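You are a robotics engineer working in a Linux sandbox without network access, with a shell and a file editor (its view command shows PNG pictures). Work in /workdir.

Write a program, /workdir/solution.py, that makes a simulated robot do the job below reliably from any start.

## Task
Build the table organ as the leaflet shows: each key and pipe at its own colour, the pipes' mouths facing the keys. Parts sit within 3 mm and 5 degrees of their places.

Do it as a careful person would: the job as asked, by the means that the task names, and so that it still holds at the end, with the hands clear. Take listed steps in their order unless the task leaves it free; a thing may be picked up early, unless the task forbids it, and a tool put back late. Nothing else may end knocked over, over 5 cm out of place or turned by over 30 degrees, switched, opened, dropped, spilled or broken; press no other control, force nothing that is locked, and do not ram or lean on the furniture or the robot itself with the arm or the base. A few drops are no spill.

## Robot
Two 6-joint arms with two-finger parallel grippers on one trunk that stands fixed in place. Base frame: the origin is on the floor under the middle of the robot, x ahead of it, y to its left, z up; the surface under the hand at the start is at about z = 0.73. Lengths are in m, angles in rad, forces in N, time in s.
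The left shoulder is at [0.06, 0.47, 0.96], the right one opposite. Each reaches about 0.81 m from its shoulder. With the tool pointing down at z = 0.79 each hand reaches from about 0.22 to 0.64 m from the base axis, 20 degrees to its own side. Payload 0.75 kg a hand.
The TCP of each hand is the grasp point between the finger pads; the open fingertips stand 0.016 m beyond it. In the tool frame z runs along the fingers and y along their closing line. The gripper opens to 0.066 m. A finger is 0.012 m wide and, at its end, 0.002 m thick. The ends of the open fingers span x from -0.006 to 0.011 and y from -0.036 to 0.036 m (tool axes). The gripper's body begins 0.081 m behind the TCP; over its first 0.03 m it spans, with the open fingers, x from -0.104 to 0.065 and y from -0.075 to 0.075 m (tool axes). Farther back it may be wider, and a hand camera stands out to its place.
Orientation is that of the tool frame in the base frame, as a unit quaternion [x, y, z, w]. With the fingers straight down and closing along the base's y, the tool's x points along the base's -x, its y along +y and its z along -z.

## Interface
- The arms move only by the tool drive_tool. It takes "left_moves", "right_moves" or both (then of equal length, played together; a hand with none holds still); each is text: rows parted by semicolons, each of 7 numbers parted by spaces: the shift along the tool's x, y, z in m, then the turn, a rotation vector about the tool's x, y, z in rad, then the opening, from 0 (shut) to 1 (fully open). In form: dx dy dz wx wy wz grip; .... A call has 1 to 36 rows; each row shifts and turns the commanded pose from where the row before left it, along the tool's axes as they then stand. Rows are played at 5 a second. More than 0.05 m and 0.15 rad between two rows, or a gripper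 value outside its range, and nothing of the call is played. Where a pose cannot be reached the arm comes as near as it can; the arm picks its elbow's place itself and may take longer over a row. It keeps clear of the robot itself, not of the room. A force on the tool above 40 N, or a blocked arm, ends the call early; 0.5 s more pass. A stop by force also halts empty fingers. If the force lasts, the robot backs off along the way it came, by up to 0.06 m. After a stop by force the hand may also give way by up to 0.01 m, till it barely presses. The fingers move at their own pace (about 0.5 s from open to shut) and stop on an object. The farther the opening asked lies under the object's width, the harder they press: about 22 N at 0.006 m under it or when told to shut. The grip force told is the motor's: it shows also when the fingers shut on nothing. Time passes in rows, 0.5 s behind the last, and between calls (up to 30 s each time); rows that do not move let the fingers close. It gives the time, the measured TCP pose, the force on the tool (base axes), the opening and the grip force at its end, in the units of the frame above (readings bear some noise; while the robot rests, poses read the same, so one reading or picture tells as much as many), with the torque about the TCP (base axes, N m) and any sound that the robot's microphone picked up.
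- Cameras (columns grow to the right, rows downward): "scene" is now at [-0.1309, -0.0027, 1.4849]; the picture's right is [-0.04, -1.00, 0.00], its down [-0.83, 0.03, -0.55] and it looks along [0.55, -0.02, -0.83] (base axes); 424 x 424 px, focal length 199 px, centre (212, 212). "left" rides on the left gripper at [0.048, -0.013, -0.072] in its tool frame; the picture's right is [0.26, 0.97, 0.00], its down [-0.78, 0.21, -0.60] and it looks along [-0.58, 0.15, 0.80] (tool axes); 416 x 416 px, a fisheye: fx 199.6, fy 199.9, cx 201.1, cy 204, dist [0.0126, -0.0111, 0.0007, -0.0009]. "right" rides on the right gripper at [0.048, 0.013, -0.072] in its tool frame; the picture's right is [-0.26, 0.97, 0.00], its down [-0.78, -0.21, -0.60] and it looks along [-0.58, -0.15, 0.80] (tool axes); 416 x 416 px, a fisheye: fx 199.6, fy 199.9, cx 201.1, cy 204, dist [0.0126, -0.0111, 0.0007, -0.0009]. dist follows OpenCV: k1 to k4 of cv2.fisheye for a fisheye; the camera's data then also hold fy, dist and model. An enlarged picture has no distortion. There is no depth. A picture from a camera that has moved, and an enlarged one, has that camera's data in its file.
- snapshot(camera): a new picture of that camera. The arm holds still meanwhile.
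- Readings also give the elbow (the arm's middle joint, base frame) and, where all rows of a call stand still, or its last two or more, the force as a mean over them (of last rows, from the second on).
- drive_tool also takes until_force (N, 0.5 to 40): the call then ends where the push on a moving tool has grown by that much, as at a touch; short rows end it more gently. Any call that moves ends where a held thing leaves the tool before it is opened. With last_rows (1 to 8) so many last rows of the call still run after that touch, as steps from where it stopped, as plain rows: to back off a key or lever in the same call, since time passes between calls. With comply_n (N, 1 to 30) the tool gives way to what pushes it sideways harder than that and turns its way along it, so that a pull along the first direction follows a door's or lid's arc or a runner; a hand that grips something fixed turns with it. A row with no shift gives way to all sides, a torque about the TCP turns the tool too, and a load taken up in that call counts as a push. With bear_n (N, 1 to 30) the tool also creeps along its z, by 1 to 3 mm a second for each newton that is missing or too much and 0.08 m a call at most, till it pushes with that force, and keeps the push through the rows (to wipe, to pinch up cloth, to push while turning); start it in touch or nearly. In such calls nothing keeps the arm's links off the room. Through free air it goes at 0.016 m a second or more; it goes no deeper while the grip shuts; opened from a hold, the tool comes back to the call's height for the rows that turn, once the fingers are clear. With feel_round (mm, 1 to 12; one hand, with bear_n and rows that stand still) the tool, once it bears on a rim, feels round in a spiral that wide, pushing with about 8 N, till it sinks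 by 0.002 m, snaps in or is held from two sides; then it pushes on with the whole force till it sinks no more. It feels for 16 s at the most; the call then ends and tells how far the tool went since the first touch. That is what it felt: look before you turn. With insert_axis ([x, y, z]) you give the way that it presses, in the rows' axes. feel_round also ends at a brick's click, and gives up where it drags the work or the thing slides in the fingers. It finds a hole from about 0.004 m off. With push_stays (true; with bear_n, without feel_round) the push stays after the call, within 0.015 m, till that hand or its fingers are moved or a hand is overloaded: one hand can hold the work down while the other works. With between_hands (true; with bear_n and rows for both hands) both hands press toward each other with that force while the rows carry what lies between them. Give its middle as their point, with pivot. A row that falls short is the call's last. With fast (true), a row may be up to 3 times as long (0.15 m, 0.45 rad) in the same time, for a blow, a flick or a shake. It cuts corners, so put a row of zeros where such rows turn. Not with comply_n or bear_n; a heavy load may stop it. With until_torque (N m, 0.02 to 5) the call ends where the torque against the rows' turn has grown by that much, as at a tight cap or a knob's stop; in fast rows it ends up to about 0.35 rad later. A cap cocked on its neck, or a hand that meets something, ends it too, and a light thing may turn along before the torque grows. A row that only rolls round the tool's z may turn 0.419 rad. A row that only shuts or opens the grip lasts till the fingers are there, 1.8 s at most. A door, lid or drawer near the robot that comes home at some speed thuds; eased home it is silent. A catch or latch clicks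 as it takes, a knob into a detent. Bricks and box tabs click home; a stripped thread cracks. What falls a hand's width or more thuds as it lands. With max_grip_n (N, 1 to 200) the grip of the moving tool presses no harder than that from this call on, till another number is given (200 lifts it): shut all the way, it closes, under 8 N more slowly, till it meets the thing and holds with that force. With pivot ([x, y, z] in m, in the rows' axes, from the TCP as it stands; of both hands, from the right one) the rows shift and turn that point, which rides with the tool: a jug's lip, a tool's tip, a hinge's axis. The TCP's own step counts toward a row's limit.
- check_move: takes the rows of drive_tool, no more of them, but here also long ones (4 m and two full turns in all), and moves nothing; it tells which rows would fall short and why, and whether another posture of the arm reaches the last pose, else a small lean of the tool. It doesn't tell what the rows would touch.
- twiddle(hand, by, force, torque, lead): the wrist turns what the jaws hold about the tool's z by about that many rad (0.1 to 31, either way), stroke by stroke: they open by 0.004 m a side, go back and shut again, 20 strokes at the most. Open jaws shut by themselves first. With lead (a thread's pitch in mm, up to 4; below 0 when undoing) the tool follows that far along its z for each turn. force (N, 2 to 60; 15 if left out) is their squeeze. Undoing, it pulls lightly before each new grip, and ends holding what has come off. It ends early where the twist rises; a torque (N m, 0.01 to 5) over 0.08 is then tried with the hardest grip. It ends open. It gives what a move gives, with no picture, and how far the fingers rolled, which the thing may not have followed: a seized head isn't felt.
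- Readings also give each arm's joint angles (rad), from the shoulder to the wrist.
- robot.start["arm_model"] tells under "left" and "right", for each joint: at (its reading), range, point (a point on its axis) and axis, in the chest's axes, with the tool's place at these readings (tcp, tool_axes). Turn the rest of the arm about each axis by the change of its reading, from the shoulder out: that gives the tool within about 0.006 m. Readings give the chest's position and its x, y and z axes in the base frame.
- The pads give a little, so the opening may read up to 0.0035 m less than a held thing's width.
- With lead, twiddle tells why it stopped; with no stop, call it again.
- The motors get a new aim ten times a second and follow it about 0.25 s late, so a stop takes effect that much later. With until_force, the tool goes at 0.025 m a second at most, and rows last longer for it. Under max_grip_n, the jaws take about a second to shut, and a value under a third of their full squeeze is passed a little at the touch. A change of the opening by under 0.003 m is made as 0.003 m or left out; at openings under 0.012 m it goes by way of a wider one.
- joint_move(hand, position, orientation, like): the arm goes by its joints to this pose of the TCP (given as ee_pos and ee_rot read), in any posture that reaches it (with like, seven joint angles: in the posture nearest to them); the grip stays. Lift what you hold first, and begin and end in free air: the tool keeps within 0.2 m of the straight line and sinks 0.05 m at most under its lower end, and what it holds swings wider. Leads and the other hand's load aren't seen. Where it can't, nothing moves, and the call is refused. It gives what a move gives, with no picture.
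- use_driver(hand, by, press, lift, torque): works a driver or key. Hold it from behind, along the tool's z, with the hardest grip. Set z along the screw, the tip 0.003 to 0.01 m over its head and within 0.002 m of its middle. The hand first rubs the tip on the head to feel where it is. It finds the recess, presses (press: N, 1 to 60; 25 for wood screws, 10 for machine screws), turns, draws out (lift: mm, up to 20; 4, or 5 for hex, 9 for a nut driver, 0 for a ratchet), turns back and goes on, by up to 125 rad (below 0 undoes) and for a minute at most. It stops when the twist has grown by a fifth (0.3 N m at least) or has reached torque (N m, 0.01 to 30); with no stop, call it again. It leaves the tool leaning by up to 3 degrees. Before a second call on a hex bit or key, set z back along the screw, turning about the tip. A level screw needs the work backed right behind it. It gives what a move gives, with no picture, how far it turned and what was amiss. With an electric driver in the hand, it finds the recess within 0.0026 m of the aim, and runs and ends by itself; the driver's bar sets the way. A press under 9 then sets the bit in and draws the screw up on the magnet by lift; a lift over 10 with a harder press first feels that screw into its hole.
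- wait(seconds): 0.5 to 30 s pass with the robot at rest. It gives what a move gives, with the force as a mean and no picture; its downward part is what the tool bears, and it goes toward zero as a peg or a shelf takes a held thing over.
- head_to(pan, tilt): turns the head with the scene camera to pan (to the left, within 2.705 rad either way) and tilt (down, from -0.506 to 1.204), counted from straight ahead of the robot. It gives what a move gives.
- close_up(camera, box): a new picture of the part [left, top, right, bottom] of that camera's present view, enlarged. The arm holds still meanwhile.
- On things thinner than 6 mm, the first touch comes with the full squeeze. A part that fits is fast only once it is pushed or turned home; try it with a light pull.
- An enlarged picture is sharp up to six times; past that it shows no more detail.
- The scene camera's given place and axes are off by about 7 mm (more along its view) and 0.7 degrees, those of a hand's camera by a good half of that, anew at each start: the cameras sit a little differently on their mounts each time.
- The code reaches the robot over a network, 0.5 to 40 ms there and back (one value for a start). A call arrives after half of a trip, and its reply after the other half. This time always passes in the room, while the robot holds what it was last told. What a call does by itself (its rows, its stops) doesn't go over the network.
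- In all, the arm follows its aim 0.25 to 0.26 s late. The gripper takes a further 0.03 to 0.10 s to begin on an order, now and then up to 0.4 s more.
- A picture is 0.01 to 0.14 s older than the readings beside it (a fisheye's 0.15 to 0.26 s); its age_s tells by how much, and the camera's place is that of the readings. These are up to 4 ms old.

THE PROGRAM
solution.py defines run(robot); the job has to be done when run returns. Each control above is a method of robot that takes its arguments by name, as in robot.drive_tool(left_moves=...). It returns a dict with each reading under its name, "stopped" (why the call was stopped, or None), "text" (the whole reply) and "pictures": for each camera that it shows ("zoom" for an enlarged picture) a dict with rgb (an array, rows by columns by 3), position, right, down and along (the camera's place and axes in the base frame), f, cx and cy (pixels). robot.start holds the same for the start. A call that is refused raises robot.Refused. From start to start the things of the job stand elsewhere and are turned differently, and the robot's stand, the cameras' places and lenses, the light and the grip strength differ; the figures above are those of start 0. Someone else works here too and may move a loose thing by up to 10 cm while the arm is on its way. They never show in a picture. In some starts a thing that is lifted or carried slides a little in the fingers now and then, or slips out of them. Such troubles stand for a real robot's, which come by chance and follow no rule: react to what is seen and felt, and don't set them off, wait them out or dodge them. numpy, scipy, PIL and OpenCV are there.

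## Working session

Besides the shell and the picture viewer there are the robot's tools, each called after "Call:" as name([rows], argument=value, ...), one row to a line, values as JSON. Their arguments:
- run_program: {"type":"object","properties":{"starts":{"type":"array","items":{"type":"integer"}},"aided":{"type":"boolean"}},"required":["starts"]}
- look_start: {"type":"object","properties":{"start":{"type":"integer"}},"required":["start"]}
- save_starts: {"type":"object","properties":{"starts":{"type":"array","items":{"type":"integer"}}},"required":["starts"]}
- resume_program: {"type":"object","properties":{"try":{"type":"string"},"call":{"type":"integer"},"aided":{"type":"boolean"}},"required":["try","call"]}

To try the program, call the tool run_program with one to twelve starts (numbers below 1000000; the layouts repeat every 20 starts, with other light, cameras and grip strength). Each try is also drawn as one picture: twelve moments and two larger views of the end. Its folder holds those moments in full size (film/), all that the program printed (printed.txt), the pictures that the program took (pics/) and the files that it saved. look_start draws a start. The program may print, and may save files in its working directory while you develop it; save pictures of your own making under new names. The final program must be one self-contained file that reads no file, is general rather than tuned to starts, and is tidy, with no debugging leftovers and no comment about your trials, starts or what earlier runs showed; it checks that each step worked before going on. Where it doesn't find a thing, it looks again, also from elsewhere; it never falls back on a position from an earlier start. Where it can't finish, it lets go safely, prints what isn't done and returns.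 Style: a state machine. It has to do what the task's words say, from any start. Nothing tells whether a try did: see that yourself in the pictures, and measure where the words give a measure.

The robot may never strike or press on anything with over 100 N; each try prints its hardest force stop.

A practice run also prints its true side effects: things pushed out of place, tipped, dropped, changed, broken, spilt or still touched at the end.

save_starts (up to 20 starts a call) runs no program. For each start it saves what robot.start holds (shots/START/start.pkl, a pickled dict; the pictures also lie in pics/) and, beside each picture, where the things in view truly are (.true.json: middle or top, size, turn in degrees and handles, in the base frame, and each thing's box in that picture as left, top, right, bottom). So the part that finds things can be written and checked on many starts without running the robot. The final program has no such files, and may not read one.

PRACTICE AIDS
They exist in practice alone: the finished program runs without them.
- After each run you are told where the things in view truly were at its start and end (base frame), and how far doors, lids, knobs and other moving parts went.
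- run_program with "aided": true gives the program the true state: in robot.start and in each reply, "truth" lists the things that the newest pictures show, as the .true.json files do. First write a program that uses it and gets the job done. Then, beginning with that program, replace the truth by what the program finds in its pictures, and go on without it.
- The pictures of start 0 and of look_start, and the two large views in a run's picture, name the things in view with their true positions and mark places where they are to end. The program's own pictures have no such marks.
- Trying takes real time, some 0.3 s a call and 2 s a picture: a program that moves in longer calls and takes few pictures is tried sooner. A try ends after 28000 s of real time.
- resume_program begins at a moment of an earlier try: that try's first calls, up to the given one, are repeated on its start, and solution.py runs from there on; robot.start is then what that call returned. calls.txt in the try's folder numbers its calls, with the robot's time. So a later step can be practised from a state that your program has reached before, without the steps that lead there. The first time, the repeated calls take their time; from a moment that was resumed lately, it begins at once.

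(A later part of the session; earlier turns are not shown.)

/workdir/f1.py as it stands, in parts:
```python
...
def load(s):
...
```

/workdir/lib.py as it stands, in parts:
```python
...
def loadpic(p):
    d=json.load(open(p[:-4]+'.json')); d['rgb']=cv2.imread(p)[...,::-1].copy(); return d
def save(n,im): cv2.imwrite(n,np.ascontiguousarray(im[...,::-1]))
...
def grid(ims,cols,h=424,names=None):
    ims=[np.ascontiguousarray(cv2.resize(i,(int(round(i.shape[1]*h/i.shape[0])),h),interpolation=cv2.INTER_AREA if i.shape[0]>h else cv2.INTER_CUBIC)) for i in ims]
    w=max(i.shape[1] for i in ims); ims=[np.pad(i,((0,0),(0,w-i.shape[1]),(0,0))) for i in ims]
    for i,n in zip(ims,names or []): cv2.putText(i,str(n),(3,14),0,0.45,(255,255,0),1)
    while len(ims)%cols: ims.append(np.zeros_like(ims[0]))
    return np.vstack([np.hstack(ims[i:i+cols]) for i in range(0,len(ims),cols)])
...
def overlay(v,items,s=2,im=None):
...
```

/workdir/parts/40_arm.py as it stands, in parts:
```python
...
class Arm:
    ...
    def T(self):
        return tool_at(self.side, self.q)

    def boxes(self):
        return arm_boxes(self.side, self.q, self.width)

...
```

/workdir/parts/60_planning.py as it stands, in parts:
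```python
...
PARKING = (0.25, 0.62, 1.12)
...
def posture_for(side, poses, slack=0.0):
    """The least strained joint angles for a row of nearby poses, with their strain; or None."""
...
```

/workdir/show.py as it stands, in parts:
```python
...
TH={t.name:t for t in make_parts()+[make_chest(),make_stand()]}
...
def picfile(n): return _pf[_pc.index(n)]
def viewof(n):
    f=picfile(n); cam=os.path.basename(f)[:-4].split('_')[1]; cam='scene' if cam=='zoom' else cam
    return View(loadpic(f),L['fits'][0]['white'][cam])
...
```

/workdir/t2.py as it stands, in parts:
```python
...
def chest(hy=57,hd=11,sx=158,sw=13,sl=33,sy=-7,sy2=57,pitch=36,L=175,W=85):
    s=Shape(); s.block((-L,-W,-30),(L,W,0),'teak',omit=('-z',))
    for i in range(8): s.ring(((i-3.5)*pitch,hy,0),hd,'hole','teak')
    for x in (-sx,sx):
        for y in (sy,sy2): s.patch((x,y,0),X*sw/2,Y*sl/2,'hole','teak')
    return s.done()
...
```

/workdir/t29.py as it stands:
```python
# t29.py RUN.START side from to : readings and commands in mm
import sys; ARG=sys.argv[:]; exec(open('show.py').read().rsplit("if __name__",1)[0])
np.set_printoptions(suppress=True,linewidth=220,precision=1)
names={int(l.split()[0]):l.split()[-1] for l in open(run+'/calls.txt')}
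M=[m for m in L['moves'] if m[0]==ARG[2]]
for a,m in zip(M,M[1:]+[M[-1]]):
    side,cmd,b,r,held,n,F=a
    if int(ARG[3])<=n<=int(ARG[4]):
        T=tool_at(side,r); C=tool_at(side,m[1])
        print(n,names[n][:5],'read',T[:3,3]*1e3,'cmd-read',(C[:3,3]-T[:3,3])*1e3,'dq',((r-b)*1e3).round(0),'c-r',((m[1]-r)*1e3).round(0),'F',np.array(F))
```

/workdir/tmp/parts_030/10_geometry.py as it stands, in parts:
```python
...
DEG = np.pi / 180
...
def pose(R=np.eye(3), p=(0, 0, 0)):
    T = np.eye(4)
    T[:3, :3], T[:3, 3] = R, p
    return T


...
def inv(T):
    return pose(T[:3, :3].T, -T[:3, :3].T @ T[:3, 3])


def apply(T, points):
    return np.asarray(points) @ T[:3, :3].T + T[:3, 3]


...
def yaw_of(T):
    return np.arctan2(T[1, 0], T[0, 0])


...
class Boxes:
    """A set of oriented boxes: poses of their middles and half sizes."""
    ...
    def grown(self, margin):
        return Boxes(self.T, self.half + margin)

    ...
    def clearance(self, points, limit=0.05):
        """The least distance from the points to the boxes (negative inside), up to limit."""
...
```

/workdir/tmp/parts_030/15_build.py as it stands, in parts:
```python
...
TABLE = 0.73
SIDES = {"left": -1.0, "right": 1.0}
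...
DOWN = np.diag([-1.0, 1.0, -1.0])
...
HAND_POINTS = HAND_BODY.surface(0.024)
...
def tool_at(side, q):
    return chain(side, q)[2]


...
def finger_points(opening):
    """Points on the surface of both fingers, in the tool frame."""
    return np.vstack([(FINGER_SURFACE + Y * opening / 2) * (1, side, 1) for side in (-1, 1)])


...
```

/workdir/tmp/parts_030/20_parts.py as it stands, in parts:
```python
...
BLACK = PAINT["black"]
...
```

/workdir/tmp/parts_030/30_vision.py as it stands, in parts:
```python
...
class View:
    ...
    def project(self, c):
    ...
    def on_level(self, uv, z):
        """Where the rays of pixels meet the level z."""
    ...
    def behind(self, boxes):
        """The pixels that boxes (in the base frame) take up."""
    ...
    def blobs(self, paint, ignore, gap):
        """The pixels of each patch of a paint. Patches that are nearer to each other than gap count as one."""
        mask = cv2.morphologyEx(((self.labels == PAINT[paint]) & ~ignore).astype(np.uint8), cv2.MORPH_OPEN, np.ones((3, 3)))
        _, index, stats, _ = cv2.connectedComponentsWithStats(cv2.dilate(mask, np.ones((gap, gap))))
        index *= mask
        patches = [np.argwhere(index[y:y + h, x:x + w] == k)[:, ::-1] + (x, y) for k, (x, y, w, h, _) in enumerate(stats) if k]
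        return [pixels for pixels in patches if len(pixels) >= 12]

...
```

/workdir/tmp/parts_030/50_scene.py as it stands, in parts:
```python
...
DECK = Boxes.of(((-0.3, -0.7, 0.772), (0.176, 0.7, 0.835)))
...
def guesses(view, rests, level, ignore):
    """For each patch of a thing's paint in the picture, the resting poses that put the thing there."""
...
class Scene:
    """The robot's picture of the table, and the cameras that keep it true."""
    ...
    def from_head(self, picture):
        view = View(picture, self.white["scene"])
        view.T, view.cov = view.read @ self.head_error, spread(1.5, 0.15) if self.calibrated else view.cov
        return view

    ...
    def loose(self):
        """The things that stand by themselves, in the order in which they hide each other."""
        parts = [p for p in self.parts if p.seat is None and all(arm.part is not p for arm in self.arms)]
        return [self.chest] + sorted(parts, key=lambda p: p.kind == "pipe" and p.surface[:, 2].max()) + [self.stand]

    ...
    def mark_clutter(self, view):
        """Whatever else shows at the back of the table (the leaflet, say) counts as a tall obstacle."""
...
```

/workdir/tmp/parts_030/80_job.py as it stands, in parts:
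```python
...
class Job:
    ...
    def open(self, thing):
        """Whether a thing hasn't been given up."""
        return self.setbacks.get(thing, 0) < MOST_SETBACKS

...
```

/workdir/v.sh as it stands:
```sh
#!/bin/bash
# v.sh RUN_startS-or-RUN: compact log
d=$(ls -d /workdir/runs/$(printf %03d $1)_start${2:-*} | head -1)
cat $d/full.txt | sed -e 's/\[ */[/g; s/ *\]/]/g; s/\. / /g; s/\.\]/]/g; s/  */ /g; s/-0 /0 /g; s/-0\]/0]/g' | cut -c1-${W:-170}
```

View /workdir/tmp/show.png

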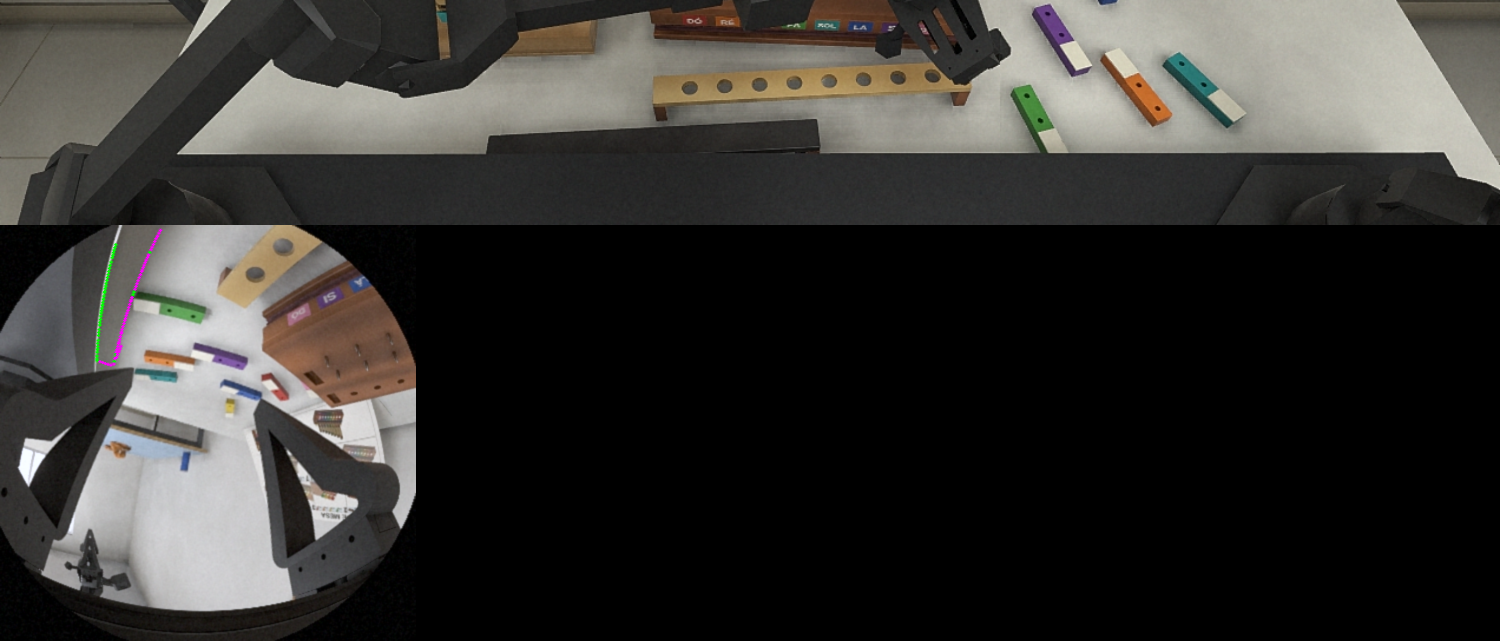

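```bash
cd /workdir && cat > t32.py <<'EOF'
import sys; ARG=sys.argv[:]
exec(open('show.py').read().rsplit("if __name__",1)[0])
class FR: pass
def scene_at(n):
    R=FR(); R.start=pickle.load(open('shots/%d/start.pkl'%(int(ARG[1].split('.')[1])%20),'rb')); sc=Scene(R); sc.white=L['fits'][0]['white']; sc.calibrated=n>60
    for a in sc.arms: a.read=posture_for(a.side,[pose(DOWN,np.array(PARKING)*(1,-SIDES[a.side],1))])[1][0]
    tiles=[loadpic(picfile(n-2+k)) for k in range(3)]; cams={f['pic']:f['cam'] for f in L['fits']}
    v=sc.from_head({**tiles[0],'rgb':np.hstack([t['rgb'] for t in tiles])}); v.T=cams[n]
    return sc,v
if __name__=='__main__':
    sc,v=scene_at(int(ARG[2])); rail=sc.parts[8]
    robot=v.behind(DECK.grown(0.003)+sc.arms[0].boxes()+sc.arms[1].boxes())
    for px in v.blobs('black',robot,1):
        p=v.on_level(px,TABLE+.035); print(len(px),(p.min(0)*1e3).round(0),(p.max(0)*1e3).round(0))
    for g in guesses(v,rail.rests,TABLE,(robot,robot)): print([((T[:2,3]*1e3).round(0).tolist(),round(yaw_of(T)/DEG)) for T in g[:4]])
    for f in L['fits']:
        if f['pic']==int(ARG[2]) and f['name']=='key rail': print(((f['cam']@f['T0'])[:3,3]*1e3).round(0),((f['cam']@f['T'])[:3,3]*1e3).round(0),round(yaw_of(f['cam']@f['T'])/DEG,1),round(f['share'],2))
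    im=(np.clip(v.image,0,1)*255).astype(np.uint8); im[(v.labels==BLACK)&~robot]=(255,0,0); h,w=im.shape[:2]
    cv2.imwrite('tmp/show.png',im[int(h*.72):int(h*.95),int(w*.2):int(w*.9),::-1])
EOF
python t32.py 30.88 78
```

```text
47 [ 914. -320.  765.] [ 923. -293.  765.]
285 [ 848. -222.  765.] [ 894. -173.  765.]
12347 [327. 621. 765.] [ 838. 1081.  765.]
663 [ 649. -572.  765.] [ 680. -436.  765.]
27 [ 645. -285.  765.] [ 650. -272.  765.]
12 [ 643. -295.  765.] [ 647. -290.  765.]
106 [ 629. -329.  765.] [ 645. -297.  765.]
165 [ 603. -318.  765.] [ 625. -278.  765.]
2993 [ 398. -954.  765.] [ 610. -715.  765.]
15 [ 472. -254.  765.] [ 480. -250.  765.]
1824 [ 360. -830.  765.] [ 402. -716.  765.]
21 [ 398. -739.  765.] [ 401. -729.  765.]
45 [ 398. -766.  765.] [ 401. -746.  765.]
48 [ 299. -187.  765.] [ 307. -177.  765.]
51 [ 296. -151.  765.] [ 305. -141.  765.]
22 [ 295. -115.  765.] [ 302. -111.  765.]
33 [290.  -6. 765.] [298.  -1. 765.]
61 [285.  65. 765.] [294.  76. 765.]
88 [256.  82. 765.] [270.  93. 765.]
9809 [ 214. -424.  765.] [255. 669. 765.]
[([496.0, -823.0], 127), ([496.0, -823.0], -53)]
[ 496. -823.  730.] [ 497. -822.  730.] 125.7 0.41
[ 496. -823.  730.] [ 511. -842.  735.] -54.3 0.46
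[ 496. -823.  730.] [ 497. -822.  730.] 125.7 0.41
[ 496. -823.  730.] [ 511. -842.  735.] -54.3 0.46
```

```bash
cd /workdir && for s in 81 87 96 97; do echo == $s; ./v.sh 30 $s | grep -E -B3 "doesn't go in|no room|STOPPED" | grep -v -E "^--|closed|onchest" | sed -E 's/ q\[[^]]*\]//g' | cut -c1-130 | head -24; done
```

```text
== 81
 110 [-1.3 -2 32.3] [-1.5 -2.1 31.5] rot [-1.5 0.2 0.3] 0.52 0.51 0.89 0.00 
 115 [0.7 -0.4 19.5] [0.6 -0.4 19.5] rot [-0.1 0 0.2] 0.52 0.59 0.87 0.00 
 119 [-2.3 -3.8 10.6] [-1.9 -4.1 14.8] rot [8 0.3 -0.7] 0.67 0.71 0.96 0.00 
Setback: the red key doesn't go in.
 134 [-1.1 -0.4 19.4] [-1 -0.4 19.4] rot [-0.1 0.2 -0.1] 0.63 0.62 0.90 0.00 
 138 [-0.9 -0.3 18.2] [-0.9 -0.3 18.2] rot [-0.1 0.2 -0.1] 0.63 0.64 0.91 0.00 
 142 [-2.9 1.8 9.5] [-3.1 1.8 10.8] rot [2.4 0.7 0.3] 0.66 0.64 0.92 0.00 
Setback: the red key doesn't go in.
 151 [-0.9 -0.5 21.4] [-1.2 -0.5 21.4] rot [-0.1 0.2 0.5] 0.71 0.70 0.88 0.00 
 156 [0 0.1 17.3] [0.1 0.1 17.4] rot [0.2 0 -0.1] 0.64 0.62 0.90 0.00 
 160 [-1.7 1.3 9.4] [-1.7 1.2 12.2] rot [5.3 0 0] 0.73 0.72 0.90 0.00 
Setback: the red key doesn't go in.
[640 593s] key rail: left tip[0 0 25] z[0 0.2 -1] x[-1 0 0] gap11 cost0.86
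Setback: there is no room to put the key rail down.
 726 [-0.9 -0.4 14.6] [-0.9 0 14.4] rot [-0.4 0 0.1] 0.98 0.89 0.98 0.87 
 731 [0.8 0.5 14.7] [0.8 0.1 15.8] rot [0.2 -0.2 -0.1] 0.80 0.81 0.98 0.87 
 735 [0.9 0.5 11.2] [0.9 1.3 9.1] rot [0 0.4 0.1] 0.99 0.86 0.97 0.88 
 STOPPED 736 drive_tool stopped in row 2 (left hand): it sank and bears again, or is held from two sides; the commanded pose is no
== 87
 245 [1.1 -1.2 16.3] [1.1 -1.2 16.4] rot [0.1 -0.3 0.1] 0.59 0.59 0.91 0.00 
 250 [-0.2 -0.2 19.7] [-0.2 -0.2 19.6] rot [-0.1 0 -0.1] 0.59 0.60 0.90 0.00 
 254 [-1.7 1 9.8] [-1.7 0.7 14.6] rot [9.1 0.3 0.1] 0.78 0.81 0.92 0.00 
Setback: the orange key doesn't go in.
 335 [0 0 16.5] [0 0 16.6] rot [0.1 -0.1 -0.1] 1.00 0.86 1.00 0.00 
 339 [-0.4 0.5 -0.5] [-0.4 0.5 -0.4] rot [0.2 0 0] 1.00 0.90 0.99 0.00 
 STOPPED 348 joint_move stopped (right hand): the force on the tool passed its limit at 40 N (the readings are from after the stop
 681 [-0.2 0.2 15.6] [-0.2 -0.9 14.7] rot [-0.1 0.2 0.2] 1.00 0.91 0.97 0.88 
 686 [0.3 0.1 14.9] [0.3 0.9 14.5] rot [-0.3 0.1 -0.1] 1.00 0.89 0.99 0.92 
 690 [-0.5 0.7 8.8] [-0.5 3.9 10] rot [-0.3 -0.2 -0.6] 0.99 0.87 1.00 0.85 
 STOPPED 691 drive_tool stopped in row 2 (right hand): it sank and bears again, or is held from two sides; the commanded pose is n
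 868 [1 -1.3 46.8] [1 -1.1 46.8] rot [-0.5 -0.1 -0.4] 0.74 0.74 0.95 1.00 
 873 [-0.3 0.5 46.5] [-0.3 0.3 46.5] rot [0.3 -0.1 0.5] 0.74 0.74 0.95 1.00 
 877 [-0.3 0.8 8.6] [0.1 0.7 8.6] rot [0.2 0.7 0] 0.74 0.74 0.94 0.85 
Setback: the green pipe doesn't go in.
 985 [-0.6 3 50.8] [-0.6 2.6 50.8] rot [0.6 0 0.2] 0.74 0.72 0.88 0.81 
 990 [-0.3 -0.9 44.3] [-0.2 -0.8 44.3] rot [-0.2 0.1 -0.1] 0.98 0.91 0.93 0.86 
 994 [0.5 2.2 12.6] [0.3 1.5 12.6] rot [1.3 -0.5 0.5] 0.93 0.85 0.89 0.74 
Setback: the yellow pipe doesn't go in.
== 96
 310 [2 -0.3 14.2] [2.1 -0.3 14] rot [-0.5 -0.4 -0.3] 1.00 0.96 0.95 0.00 
 315 [-0.6 0.2 19.2] [-0.6 0.2 19.2] rot [0 0.2 0] 1.00 0.93 0.98 0.00 
 319 [-0.6 0.1 11.1] [0 -0.2 15.3] rot [8.1 0.4 -1] 1.00 0.90 0.91 0.00 
Setback: the yellow key doesn't go in.
== 97
 577 [0.2 0.5 3.9] [0.2 -0.5 5.4] rot [0.3 -0.3 0.2] 0.85 0.92 0.99 0.79 
 582 [0.5 -0.3 3.3] [0.5 -1.4 6.5] rot [-0.4 -0.6 0.2] 0.99 0.90 0.97 0.85 
 587 [-0.1 0.6 4.6] [-0.1 -0.2 5.3] rot [-0.6 -0.1 0.1] 0.99 0.88 0.97 0.82 
Setback: the key rail doesn't go in.
```

```bash
cd /workdir && ./v.sh 30 81 | sed -n '/red key:/,/orange key:/p' | sed -E 's/ q\[[^]]*\]//g' | cut -c1-130 | head -34; cat > t33.py <<'EOF'
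# crops of hand views: t33.py RUN.START:pic ...
import sys; ARG=sys.argv[1:]; ims=[]; names=[]
for a in ARG:
    sys.argv=['x',a.split(':')[0]]; exec(open('show.py').read().rsplit("if __name__",1)[0]); n=int(a.split(':')[1])
    v=viewof(n); F=[f for f in L['fits'] if f['pic']==n and f['found']]; F=[F[0]]+[f for f in F[1:] if f['name']!=F[0]['name']]
    im=overlay(v,[(TH[f['name']].shape,f['T'],Boxes(*f['cover'])) for f in F],2.5); ims.append(im[150:750,200:800]); names.append(a)
save('tmp/show.png',grid(ims,3,500,names))
EOF
python t33.py 30.81:115 30.81:119 30.87:250 30.87:254 30.96:315 30.96:319
```

```text
[80 94s] red key: right tip[0 -14 8] z[0 0.7 -0.7] x[0 -0.7 -0.7] gap16 cost0.62
 closed [99] w19.2 off [0.3 -0.2 -0.1 0.1 -0.1 0]
 next [102] right tip[-1 -15 8] z[0 0.7 -0.7] x[0 -0.7 -0.7] gap9 cost0.93
 REFUSED 103 joint_move it found no way there; nothing moved
 110 [-1.3 -2 32.3] [-1.5 -2.1 31.5] rot [-1.5 0.2 0.3] 0.52 0.51 0.89 0.00 
 115 [0.7 -0.4 19.5] [0.6 -0.4 19.5] rot [-0.1 0 0.2] 0.52 0.59 0.87 0.00 
 119 [-2.3 -3.8 10.6] [-1.9 -4.1 14.8] rot [8 0.3 -0.7] 0.67 0.71 0.96 0.00 
Setback: the red key doesn't go in.
 next [120] right tip[0 -11 6] z[0 0.6 -0.8] x[0 -0.8 -0.6] gap9 cost2.62
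 124 [1.5 5.4 31.4] [1.5 5.4 32.4] rot [1.9 -0.2 0.1] 0.66 0.67 0.91 0.00 
 129 [1.3 0.3 17.8] [1.3 0.3 17.7] rot [-0.2 -0.2 0] 0.66 0.66 0.90 0.00 
 134 [-1.1 -0.4 19.4] [-1 -0.4 19.4] rot [-0.1 0.2 -0.1] 0.63 0.62 0.90 0.00 
 138 [-0.9 -0.3 18.2] [-0.9 -0.3 18.2] rot [-0.1 0.2 -0.1] 0.63 0.64 0.91 0.00 
 142 [-2.9 1.8 9.5] [-3.1 1.8 10.8] rot [2.4 0.7 0.3] 0.66 0.64 0.92 0.00 
Setback: the red key doesn't go in.
 next [143] right tip[-1 -14 8] z[0 0.6 -0.8] x[0 -0.8 -0.6] gap14 cost3.43
 147 [-1.3 0.4 36.4] [-1.2 0.4 36.4] rot [0 0.3 -0.2] 0.64 0.66 0.90 0.00 
 151 [-0.9 -0.5 21.4] [-1.2 -0.5 21.4] rot [-0.1 0.2 0.5] 0.71 0.70 0.88 0.00 
 156 [0 0.1 17.3] [0.1 0.1 17.4] rot [0.2 0 -0.1] 0.64 0.62 0.90 0.00 
 160 [-1.7 1.3 9.4] [-1.7 1.2 12.2] rot [5.3 0 0] 0.73 0.72 0.90 0.00 
Setback: the red key doesn't go in.
 next [161] right tip[-1 -14 8] z[0 0.5 -0.9] x[0 -0.9 -0.5] gap14 cost0.40 | left tip[0 10 8] z[0 -0.7 -0.7] x[0 -0.7 0.7] q[1 0.
 REFUSED 164 joint_move it found no way there; nothing moved
 closed [188] w18.9 off [1.1 0.4 -0.2 0.1 0.2 -0.3]
 next [197] left tip[0 9 9] z[0 -0.7 -0.7] x[0 -0.7 0.7] gap14 cost0.12 | right tip[0 -32 7] z[0 0.6 -0.8] x[0 0.8 0.6] q[0.9 0.4 
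 REFUSED 200 joint_move it found no way there; nothing moved
 REFUSED 201 joint_move it found no way there; nothing moved
 REFUSED 203 joint_move it found no way there; nothing moved
 closed [223] w19.2 off [0.5 1.1 0.2 1.5 0 -0.7]
 next [233] right tip[0 -31 7] z[0 0.6 -0.8] x[0 0.8 0.6] gap9 cost0.62
 REFUSED 236 joint_move it found no way there; nothing moved
 243 [1.2 2.1 32.5] [1.2 2.1 32.7] rot [0.4 0 -0.1] 0.77 0.75 1.00 0.00 
 248 [0.1 0 23.2] [0.3 0 23] rot [-0.5 0.2 -0.2] 0.99 0.89 1.00 0.00 
 253 [0.4 0.1 18.4] [0.1 0.1 18.1] rot [-0.5 -0.1 0.5] 0.99 0.94 1.00 0.00 
```

View /workdir/tmp/show.png

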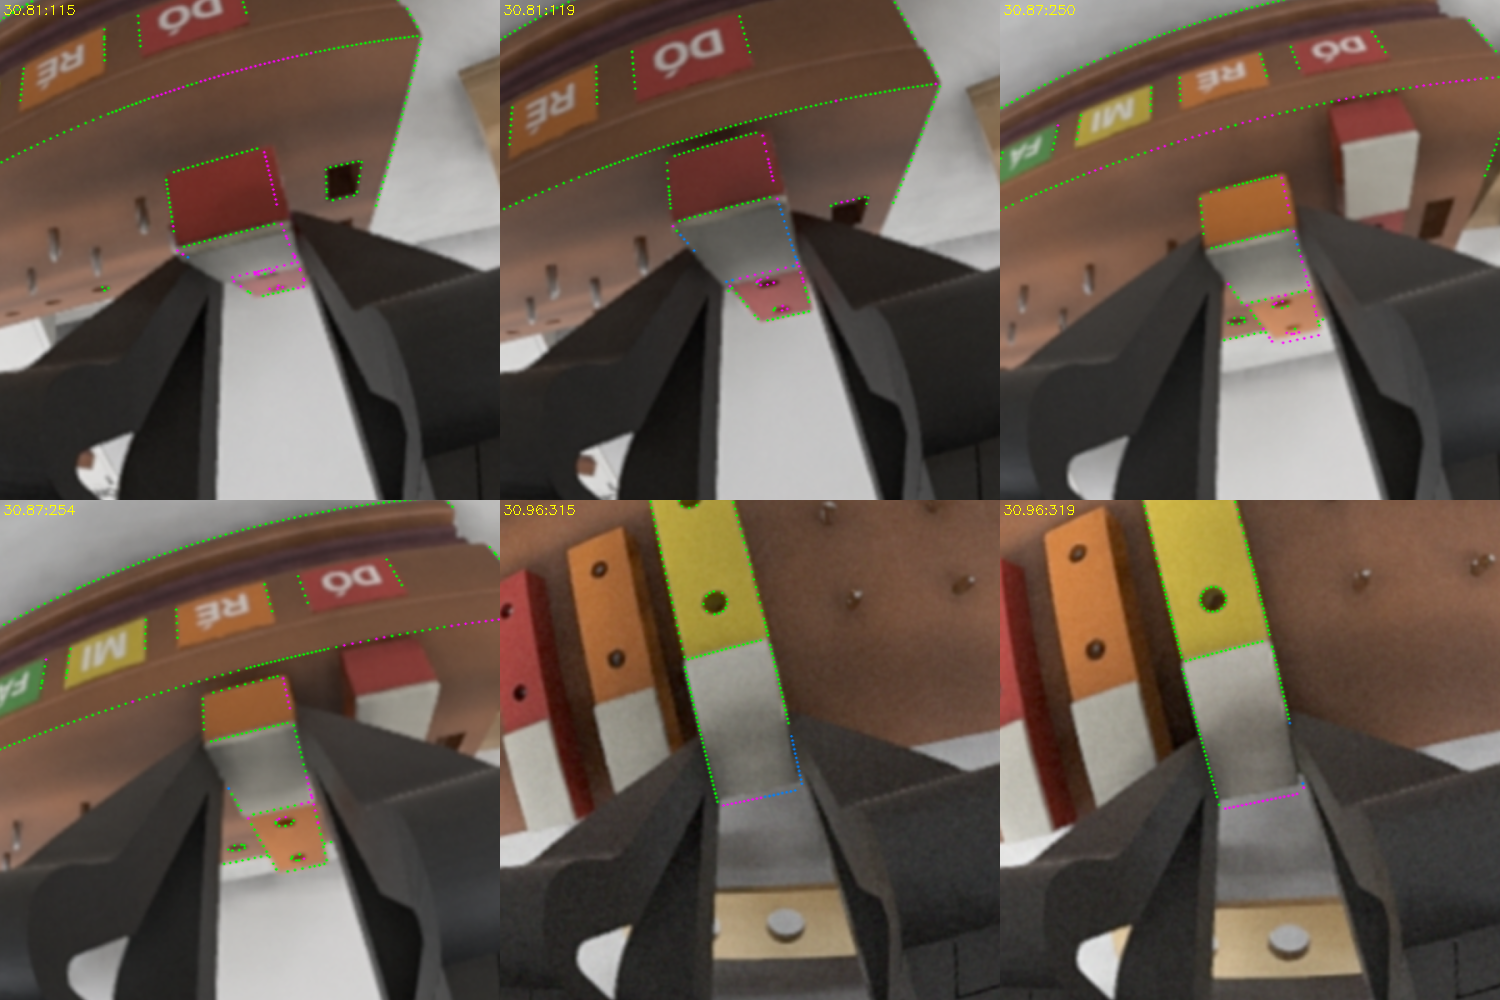

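```bash
cd /workdir && ./v.sh 30 87 | sed -n '/ 339 /,+9p' | cut -c1-330; python t29.py 30.87 right 340 358 | sed -e 's/\[ */[/g; s/ *\]/]/g; s/\. / /g; s/\.\]/]/g; s/  */ /g'; python - <<'EOF'
import pickle,numpy as np
L=pickle.load(open('runs/030_start87/log.pkl','rb'))
for m in L['moves']:
    if m[0]=='right' and 343<=m[5]<=350: print(m[5],m[3].round(2),m[1].round(2))
EOF
grep -i -E "hardest|force" runs/030_start87/printed.txt | head -3
```

```text
 339 [-0.4 0.5 -0.5] [-0.4 0.5 -0.4] rot [0.2 0 0] 1.00 0.90 0.99 0.00 
 onchest 343 orange key [-0.1 0.4 -0.2 -0.1 0 0.3] 0.99/108 0.98/98 
 STOPPED 348 joint_move stopped (right hand): the force on the tool passed its limit at 40 N (the readings are from after the stop); the commanded pose is now the measure
Setback: the right arm was stopped: stopped (right hand): the force on the tool passed its limit at 40 N (the readings are from after the stop); the commanded pose is now
survey [357] missing [] chest [505.94 -28.32] -89.9
[360 383s] yellow key: right tip[0 -32 7] z[0 0.4 -0.9] x[0 0.9 0.4] q[0.2 0.5 2.1 -0.8 0.5 -1.2] gap16 cost0.16
 closed [372] w19.1 off [-0.6 -0.2 -0.3 -0.3 -0.2 -0.1]
 next [375] right tip[0 -33 7] z[0 0.4 -0.9] x[0 0.9 0.4] q[1 1 0.9 -0.4 1.1 -2] gap9 cost0.62
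 381 [-2.5 -3.7 33.9] [-2.2 -3.7 33.7] rot [-0.5 0.2 -0.5] 1.00 0.90 0.99 0.00 
 385 [-1 1 24.9] [-1 1 24.7] rot [-0.5 0.2 0.1] 1.00 0.91 0.99 0.00 
340 drive read [425.1 52.1 804.4] cmd-read [3.9 1.3 8.2] dq [0 2 0 0 0 0] c-r [-4 -10 -4 -5 -3 3] F [-0.4 -0.7 2.9]
341 drive read [389 54.5 842.3] cmd-read [1.2 5 28.8] dq [58 -122 109 8 44 36] c-r [2 -45 -3 -4 3 4] F [4.8 12.3 -4.2]
342 wait read [389.1 54.7 843.5] cmd-read [1.1 4.8 27.6] dq [0 -2 0 0 0 0] c-r [2 -43 -3 -4 3 4] F [4.4 11.3 -2.8]
347 joint read [471.1 53.7 870.7] cmd-read [-0.2 3.8 12.8] dq [-133 187 -466 102 124 -305] c-r [3 -18 -2 -2 -6 1] F [-6.8 -11.8 2]
348 joint read [582.4 -96.3 853.5] cmd-read [0 0 0] dq [-295 -108 237 54 -61 176] c-r [0 0 0 0 0 0] F [12.7 9 -3.5]
349 wait read [554.3 -48.2 870.9] cmd-read [28.1 -48.1 -17.4] dq [84 0 -52 2 15 -22] c-r [-84 0 52 -2 -15 22] F [-3.3 -5.4 -2]
350 joint read [473.1 -45.1 904.4] cmd-read [2.3 0.4 25.7] dq [119 -274 411 -51 -40 192] c-r [-0 -46 9 -13 -7 10] F [7.4 11.6 -1.8]
351 joint read [510.1 -361.2 1119.2] cmd-read [-5.1 -1.5 13.2] dq [-613 -681 322 300 114 314] c-r [-1 -31 2 5 -1 2] F [8.2 2.7 1.8]
352 joint read [318.9 -536.8 1218.3] cmd-read [-3.8 0.3 3.8] dq [-604 -675 329 299 115 316] c-r [-8 -17 4 7 -6 -1] F [3.6 0.4 3.2]
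353 joint read [255.8 -613 1123.7] cmd-read [-0.7 0.1 0.5] dq [-460 235 32 103 380 249] c-r [-1 -0 -1 -0 4 5] F [0.3 0.2 2]
354 wait read [255.8 -613.1 1122.7] cmd-read [-0.7 0.1 1.6] dq [0 2 2 0 0 0] c-r [-1 -2 -3 -0 4 5] F [1 0.2 1.8]
347 [ 1.07  1.14  0.45 -0.63  1.26 -1.86] [ 1.21  0.91  0.91 -0.73  1.14 -1.55]
348 [ 0.78  1.03  0.69 -0.57  1.2  -1.68] [ 1.08  1.12  0.45 -0.63  1.25 -1.86]
349 [ 0.86  1.03  0.63 -0.57  1.21 -1.7 ] [ 0.78  1.03  0.69 -0.57  1.2  -1.68]
350 [ 0.98  0.76  1.05 -0.62  1.17 -1.51] [ 0.78  1.03  0.69 -0.57  1.2  -1.68]
Setback: the right arm was stopped: stopped (right hand): the force on the tool passed its limit at 40 N (the readings are from after the stop); the c
```

```bash
cd /workdir && grep calibrated runs/030_start87/full.txt | cut -c1-120; python - <<'EOF'
import sys; sys.argv=['x','30.87']
exec(open('t32.py').read().rsplit("if __name__",1)[0])
sc,v=scene_at(357)
for f in L['fits']:
    if f['pic']==357 and f['ok']:
        t=[t for t in sc.loose() if t.name==f['name']][0]; t.T=f['cam']@f['T']
sc.mark_clutter(v)
print([((T[:3,3]-h)[:2]*1e3).round(0).tolist() for T,h in zip(sc.clutter.T[::3],sc.clutter.half[::3])])
q=[m[3] for m in L['moves'] if m[0]=='right' and m[5]==348][0]; T=tool_at('right',q); print(T.round(2))
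pts=apply(T,np.vstack([HAND_POINTS,finger_points(.034)])); print('chest',sc.chest.boxes().clearance(pts),'clutter',sc.clutter.clearance(pts),pts.max(0),pts.min(0))
im=(np.clip(v.image,0,1)*255).astype(np.uint8)[:,:,::-1].copy()
for u in v.project(apply(inv(v.T),pts)): cv2.circle(im,tuple(int(x) for x in u),1,(0,0,255),-1)
cv2.imwrite('tmp/show.png',cv2.resize(im[:,500:1700],None,fx=.8,fy=.8))
EOF
```

```text
calibrated [72] [array([-10.,  -1.,  -2.,  27.,   9.,  -7.]), array([ 25.,  -4.,   9., -76., -15., -39.])] [array([-0.9,
[[676.0, -600.0], [671.0, -570.0], [669.0, -540.0], [676.0, -510.0], [660.0, -480.0], [655.0, -450.0], [651.0, -420.0], [649.0, -390.0], [642.0, -360.0], [638.0, -330.0], [633.0, -300.0], [645.0, -270.0], [689.0, -240.0], [699.0, -210.0], [810.0, 540.0], [829.0, 570.0]]
[[ 0.7  -0.47  0.53  0.58]
 [-0.45 -0.87 -0.19 -0.1 ]
 [ 0.55 -0.11 -0.83  0.85]
 [ 0.    0.    0.    1.  ]]
chest 0.04139797041076831 clutter 0.05 [0.6066443  0.00733079 1.06493769] [ 0.40794928 -0.1562189   0.83730828]
```

```bash
cd /workdir && cat parts/10_geometry.py | sed -n 1,125p
```

```text
# ---------------------------------------------------------------- poses

MM = 0.001
DEG = np.pi / 180
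X, Y, Z = np.eye(3)


def Rx(a):
    c, s = np.cos(a), np.sin(a)
    return np.array([[1, 0, 0], [0, c, -s], [0, s, c]])


def Ry(a):
    c, s = np.cos(a), np.sin(a)
    return np.array([[c, 0, s], [0, 1, 0], [-s, 0, c]])


def Rz(a):
    c, s = np.cos(a), np.sin(a)
    return np.array([[c, -s, 0], [s, c, 0], [0, 0, 1]])


def pose(R=np.eye(3), p=(0, 0, 0)):
    T = np.eye(4)
    T[:3, :3], T[:3, 3] = R, p
    return T


def shift(x=0.0, y=0.0, z=0.0):
    return pose(p=(x, y, z))


def raised(T, height):
    return shift(z=height) @ T


def inv(T):
    return pose(T[:3, :3].T, -T[:3, :3].T @ T[:3, 3])


def apply(T, points):
    return np.asarray(points) @ T[:3, :3].T + T[:3, 3]


def skew(v):
    return np.array([[0, -v[2], v[1]], [v[2], 0, -v[0]], [-v[1], v[0], 0]])


def from_twist(xi):
    """The pose for a shift xi[:3] and a rotation vector xi[3:]."""
    return pose(cv2.Rodrigues(np.asarray(xi[3:], float))[0], xi[:3])


def to_twist(T):
    return np.r_[T[:3, 3], Rotation.from_matrix(T[:3, :3]).as_rotvec()]


def adjoint(T):
    """Maps a small twist in T's own frame to the frame that T is given in."""
    A = np.zeros((6, 6))
    A[:3, :3] = A[3:, 3:] = T[:3, :3]
    A[:3, 3:] = skew(T[:3, 3]) @ T[:3, :3]
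    return A


def spread(lengths, angles):
    """A pose covariance from standard deviations in mm and degrees."""
    return np.diag(np.r_[np.broadcast_to(lengths, 3) * MM, np.broadcast_to(angles, 3) * DEG] ** 2)


def carried(cov, T):
    """A pose covariance, expressed in the frame T instead of its own."""
    A = adjoint(inv(T))
    return A @ cov @ A.T


def widened(info, cov):
    """What is left of some information about a pose when noise with the spread cov is added."""
    return np.linalg.solve(np.eye(6) + info @ cov, info)


def yaw_of(T):
    return np.arctan2(T[1, 0], T[0, 0])


def tilt_of(T):
    return np.arccos(np.clip(T[2, 2], -1, 1))


def wrap(a):
    return (a + np.pi) % (2 * np.pi) - np.pi


def flat(x, y, z, yaw):
    return pose(Rz(yaw), (x, y, z))


def levelled(T, z):
    return flat(T[0, 3], T[1, 3], z, yaw_of(T))


def between(A, B, t):
    return A @ from_twist(t * to_twist(inv(A) @ B))


def apart(A, B):
    """Distance and angle between two poses."""
    xi = to_twist(inv(A) @ B)
    return np.linalg.norm(xi[:3]), np.linalg.norm(xi[3:])


class Boxes:
    """A set of oriented boxes: poses of their middles and half sizes."""

    def __init__(self, poses=(), halves=()):
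        self.T = np.array(poses, float).reshape(-1, 4, 4)
        self.half = np.array(halves, float).reshape(-1, 3)

    @staticmethod
    def of(*corners):
        lo, hi = np.array(corners, float).transpose(1, 0, 2)
        return Boxes([pose(p=c) for c in (lo + hi) / 2], np.abs(hi - lo) / 2)

    def __add__(self, other):
        return Boxes(np.concatenate([self.T, other.T]), np.concatenate([self.half, other.half]))
```

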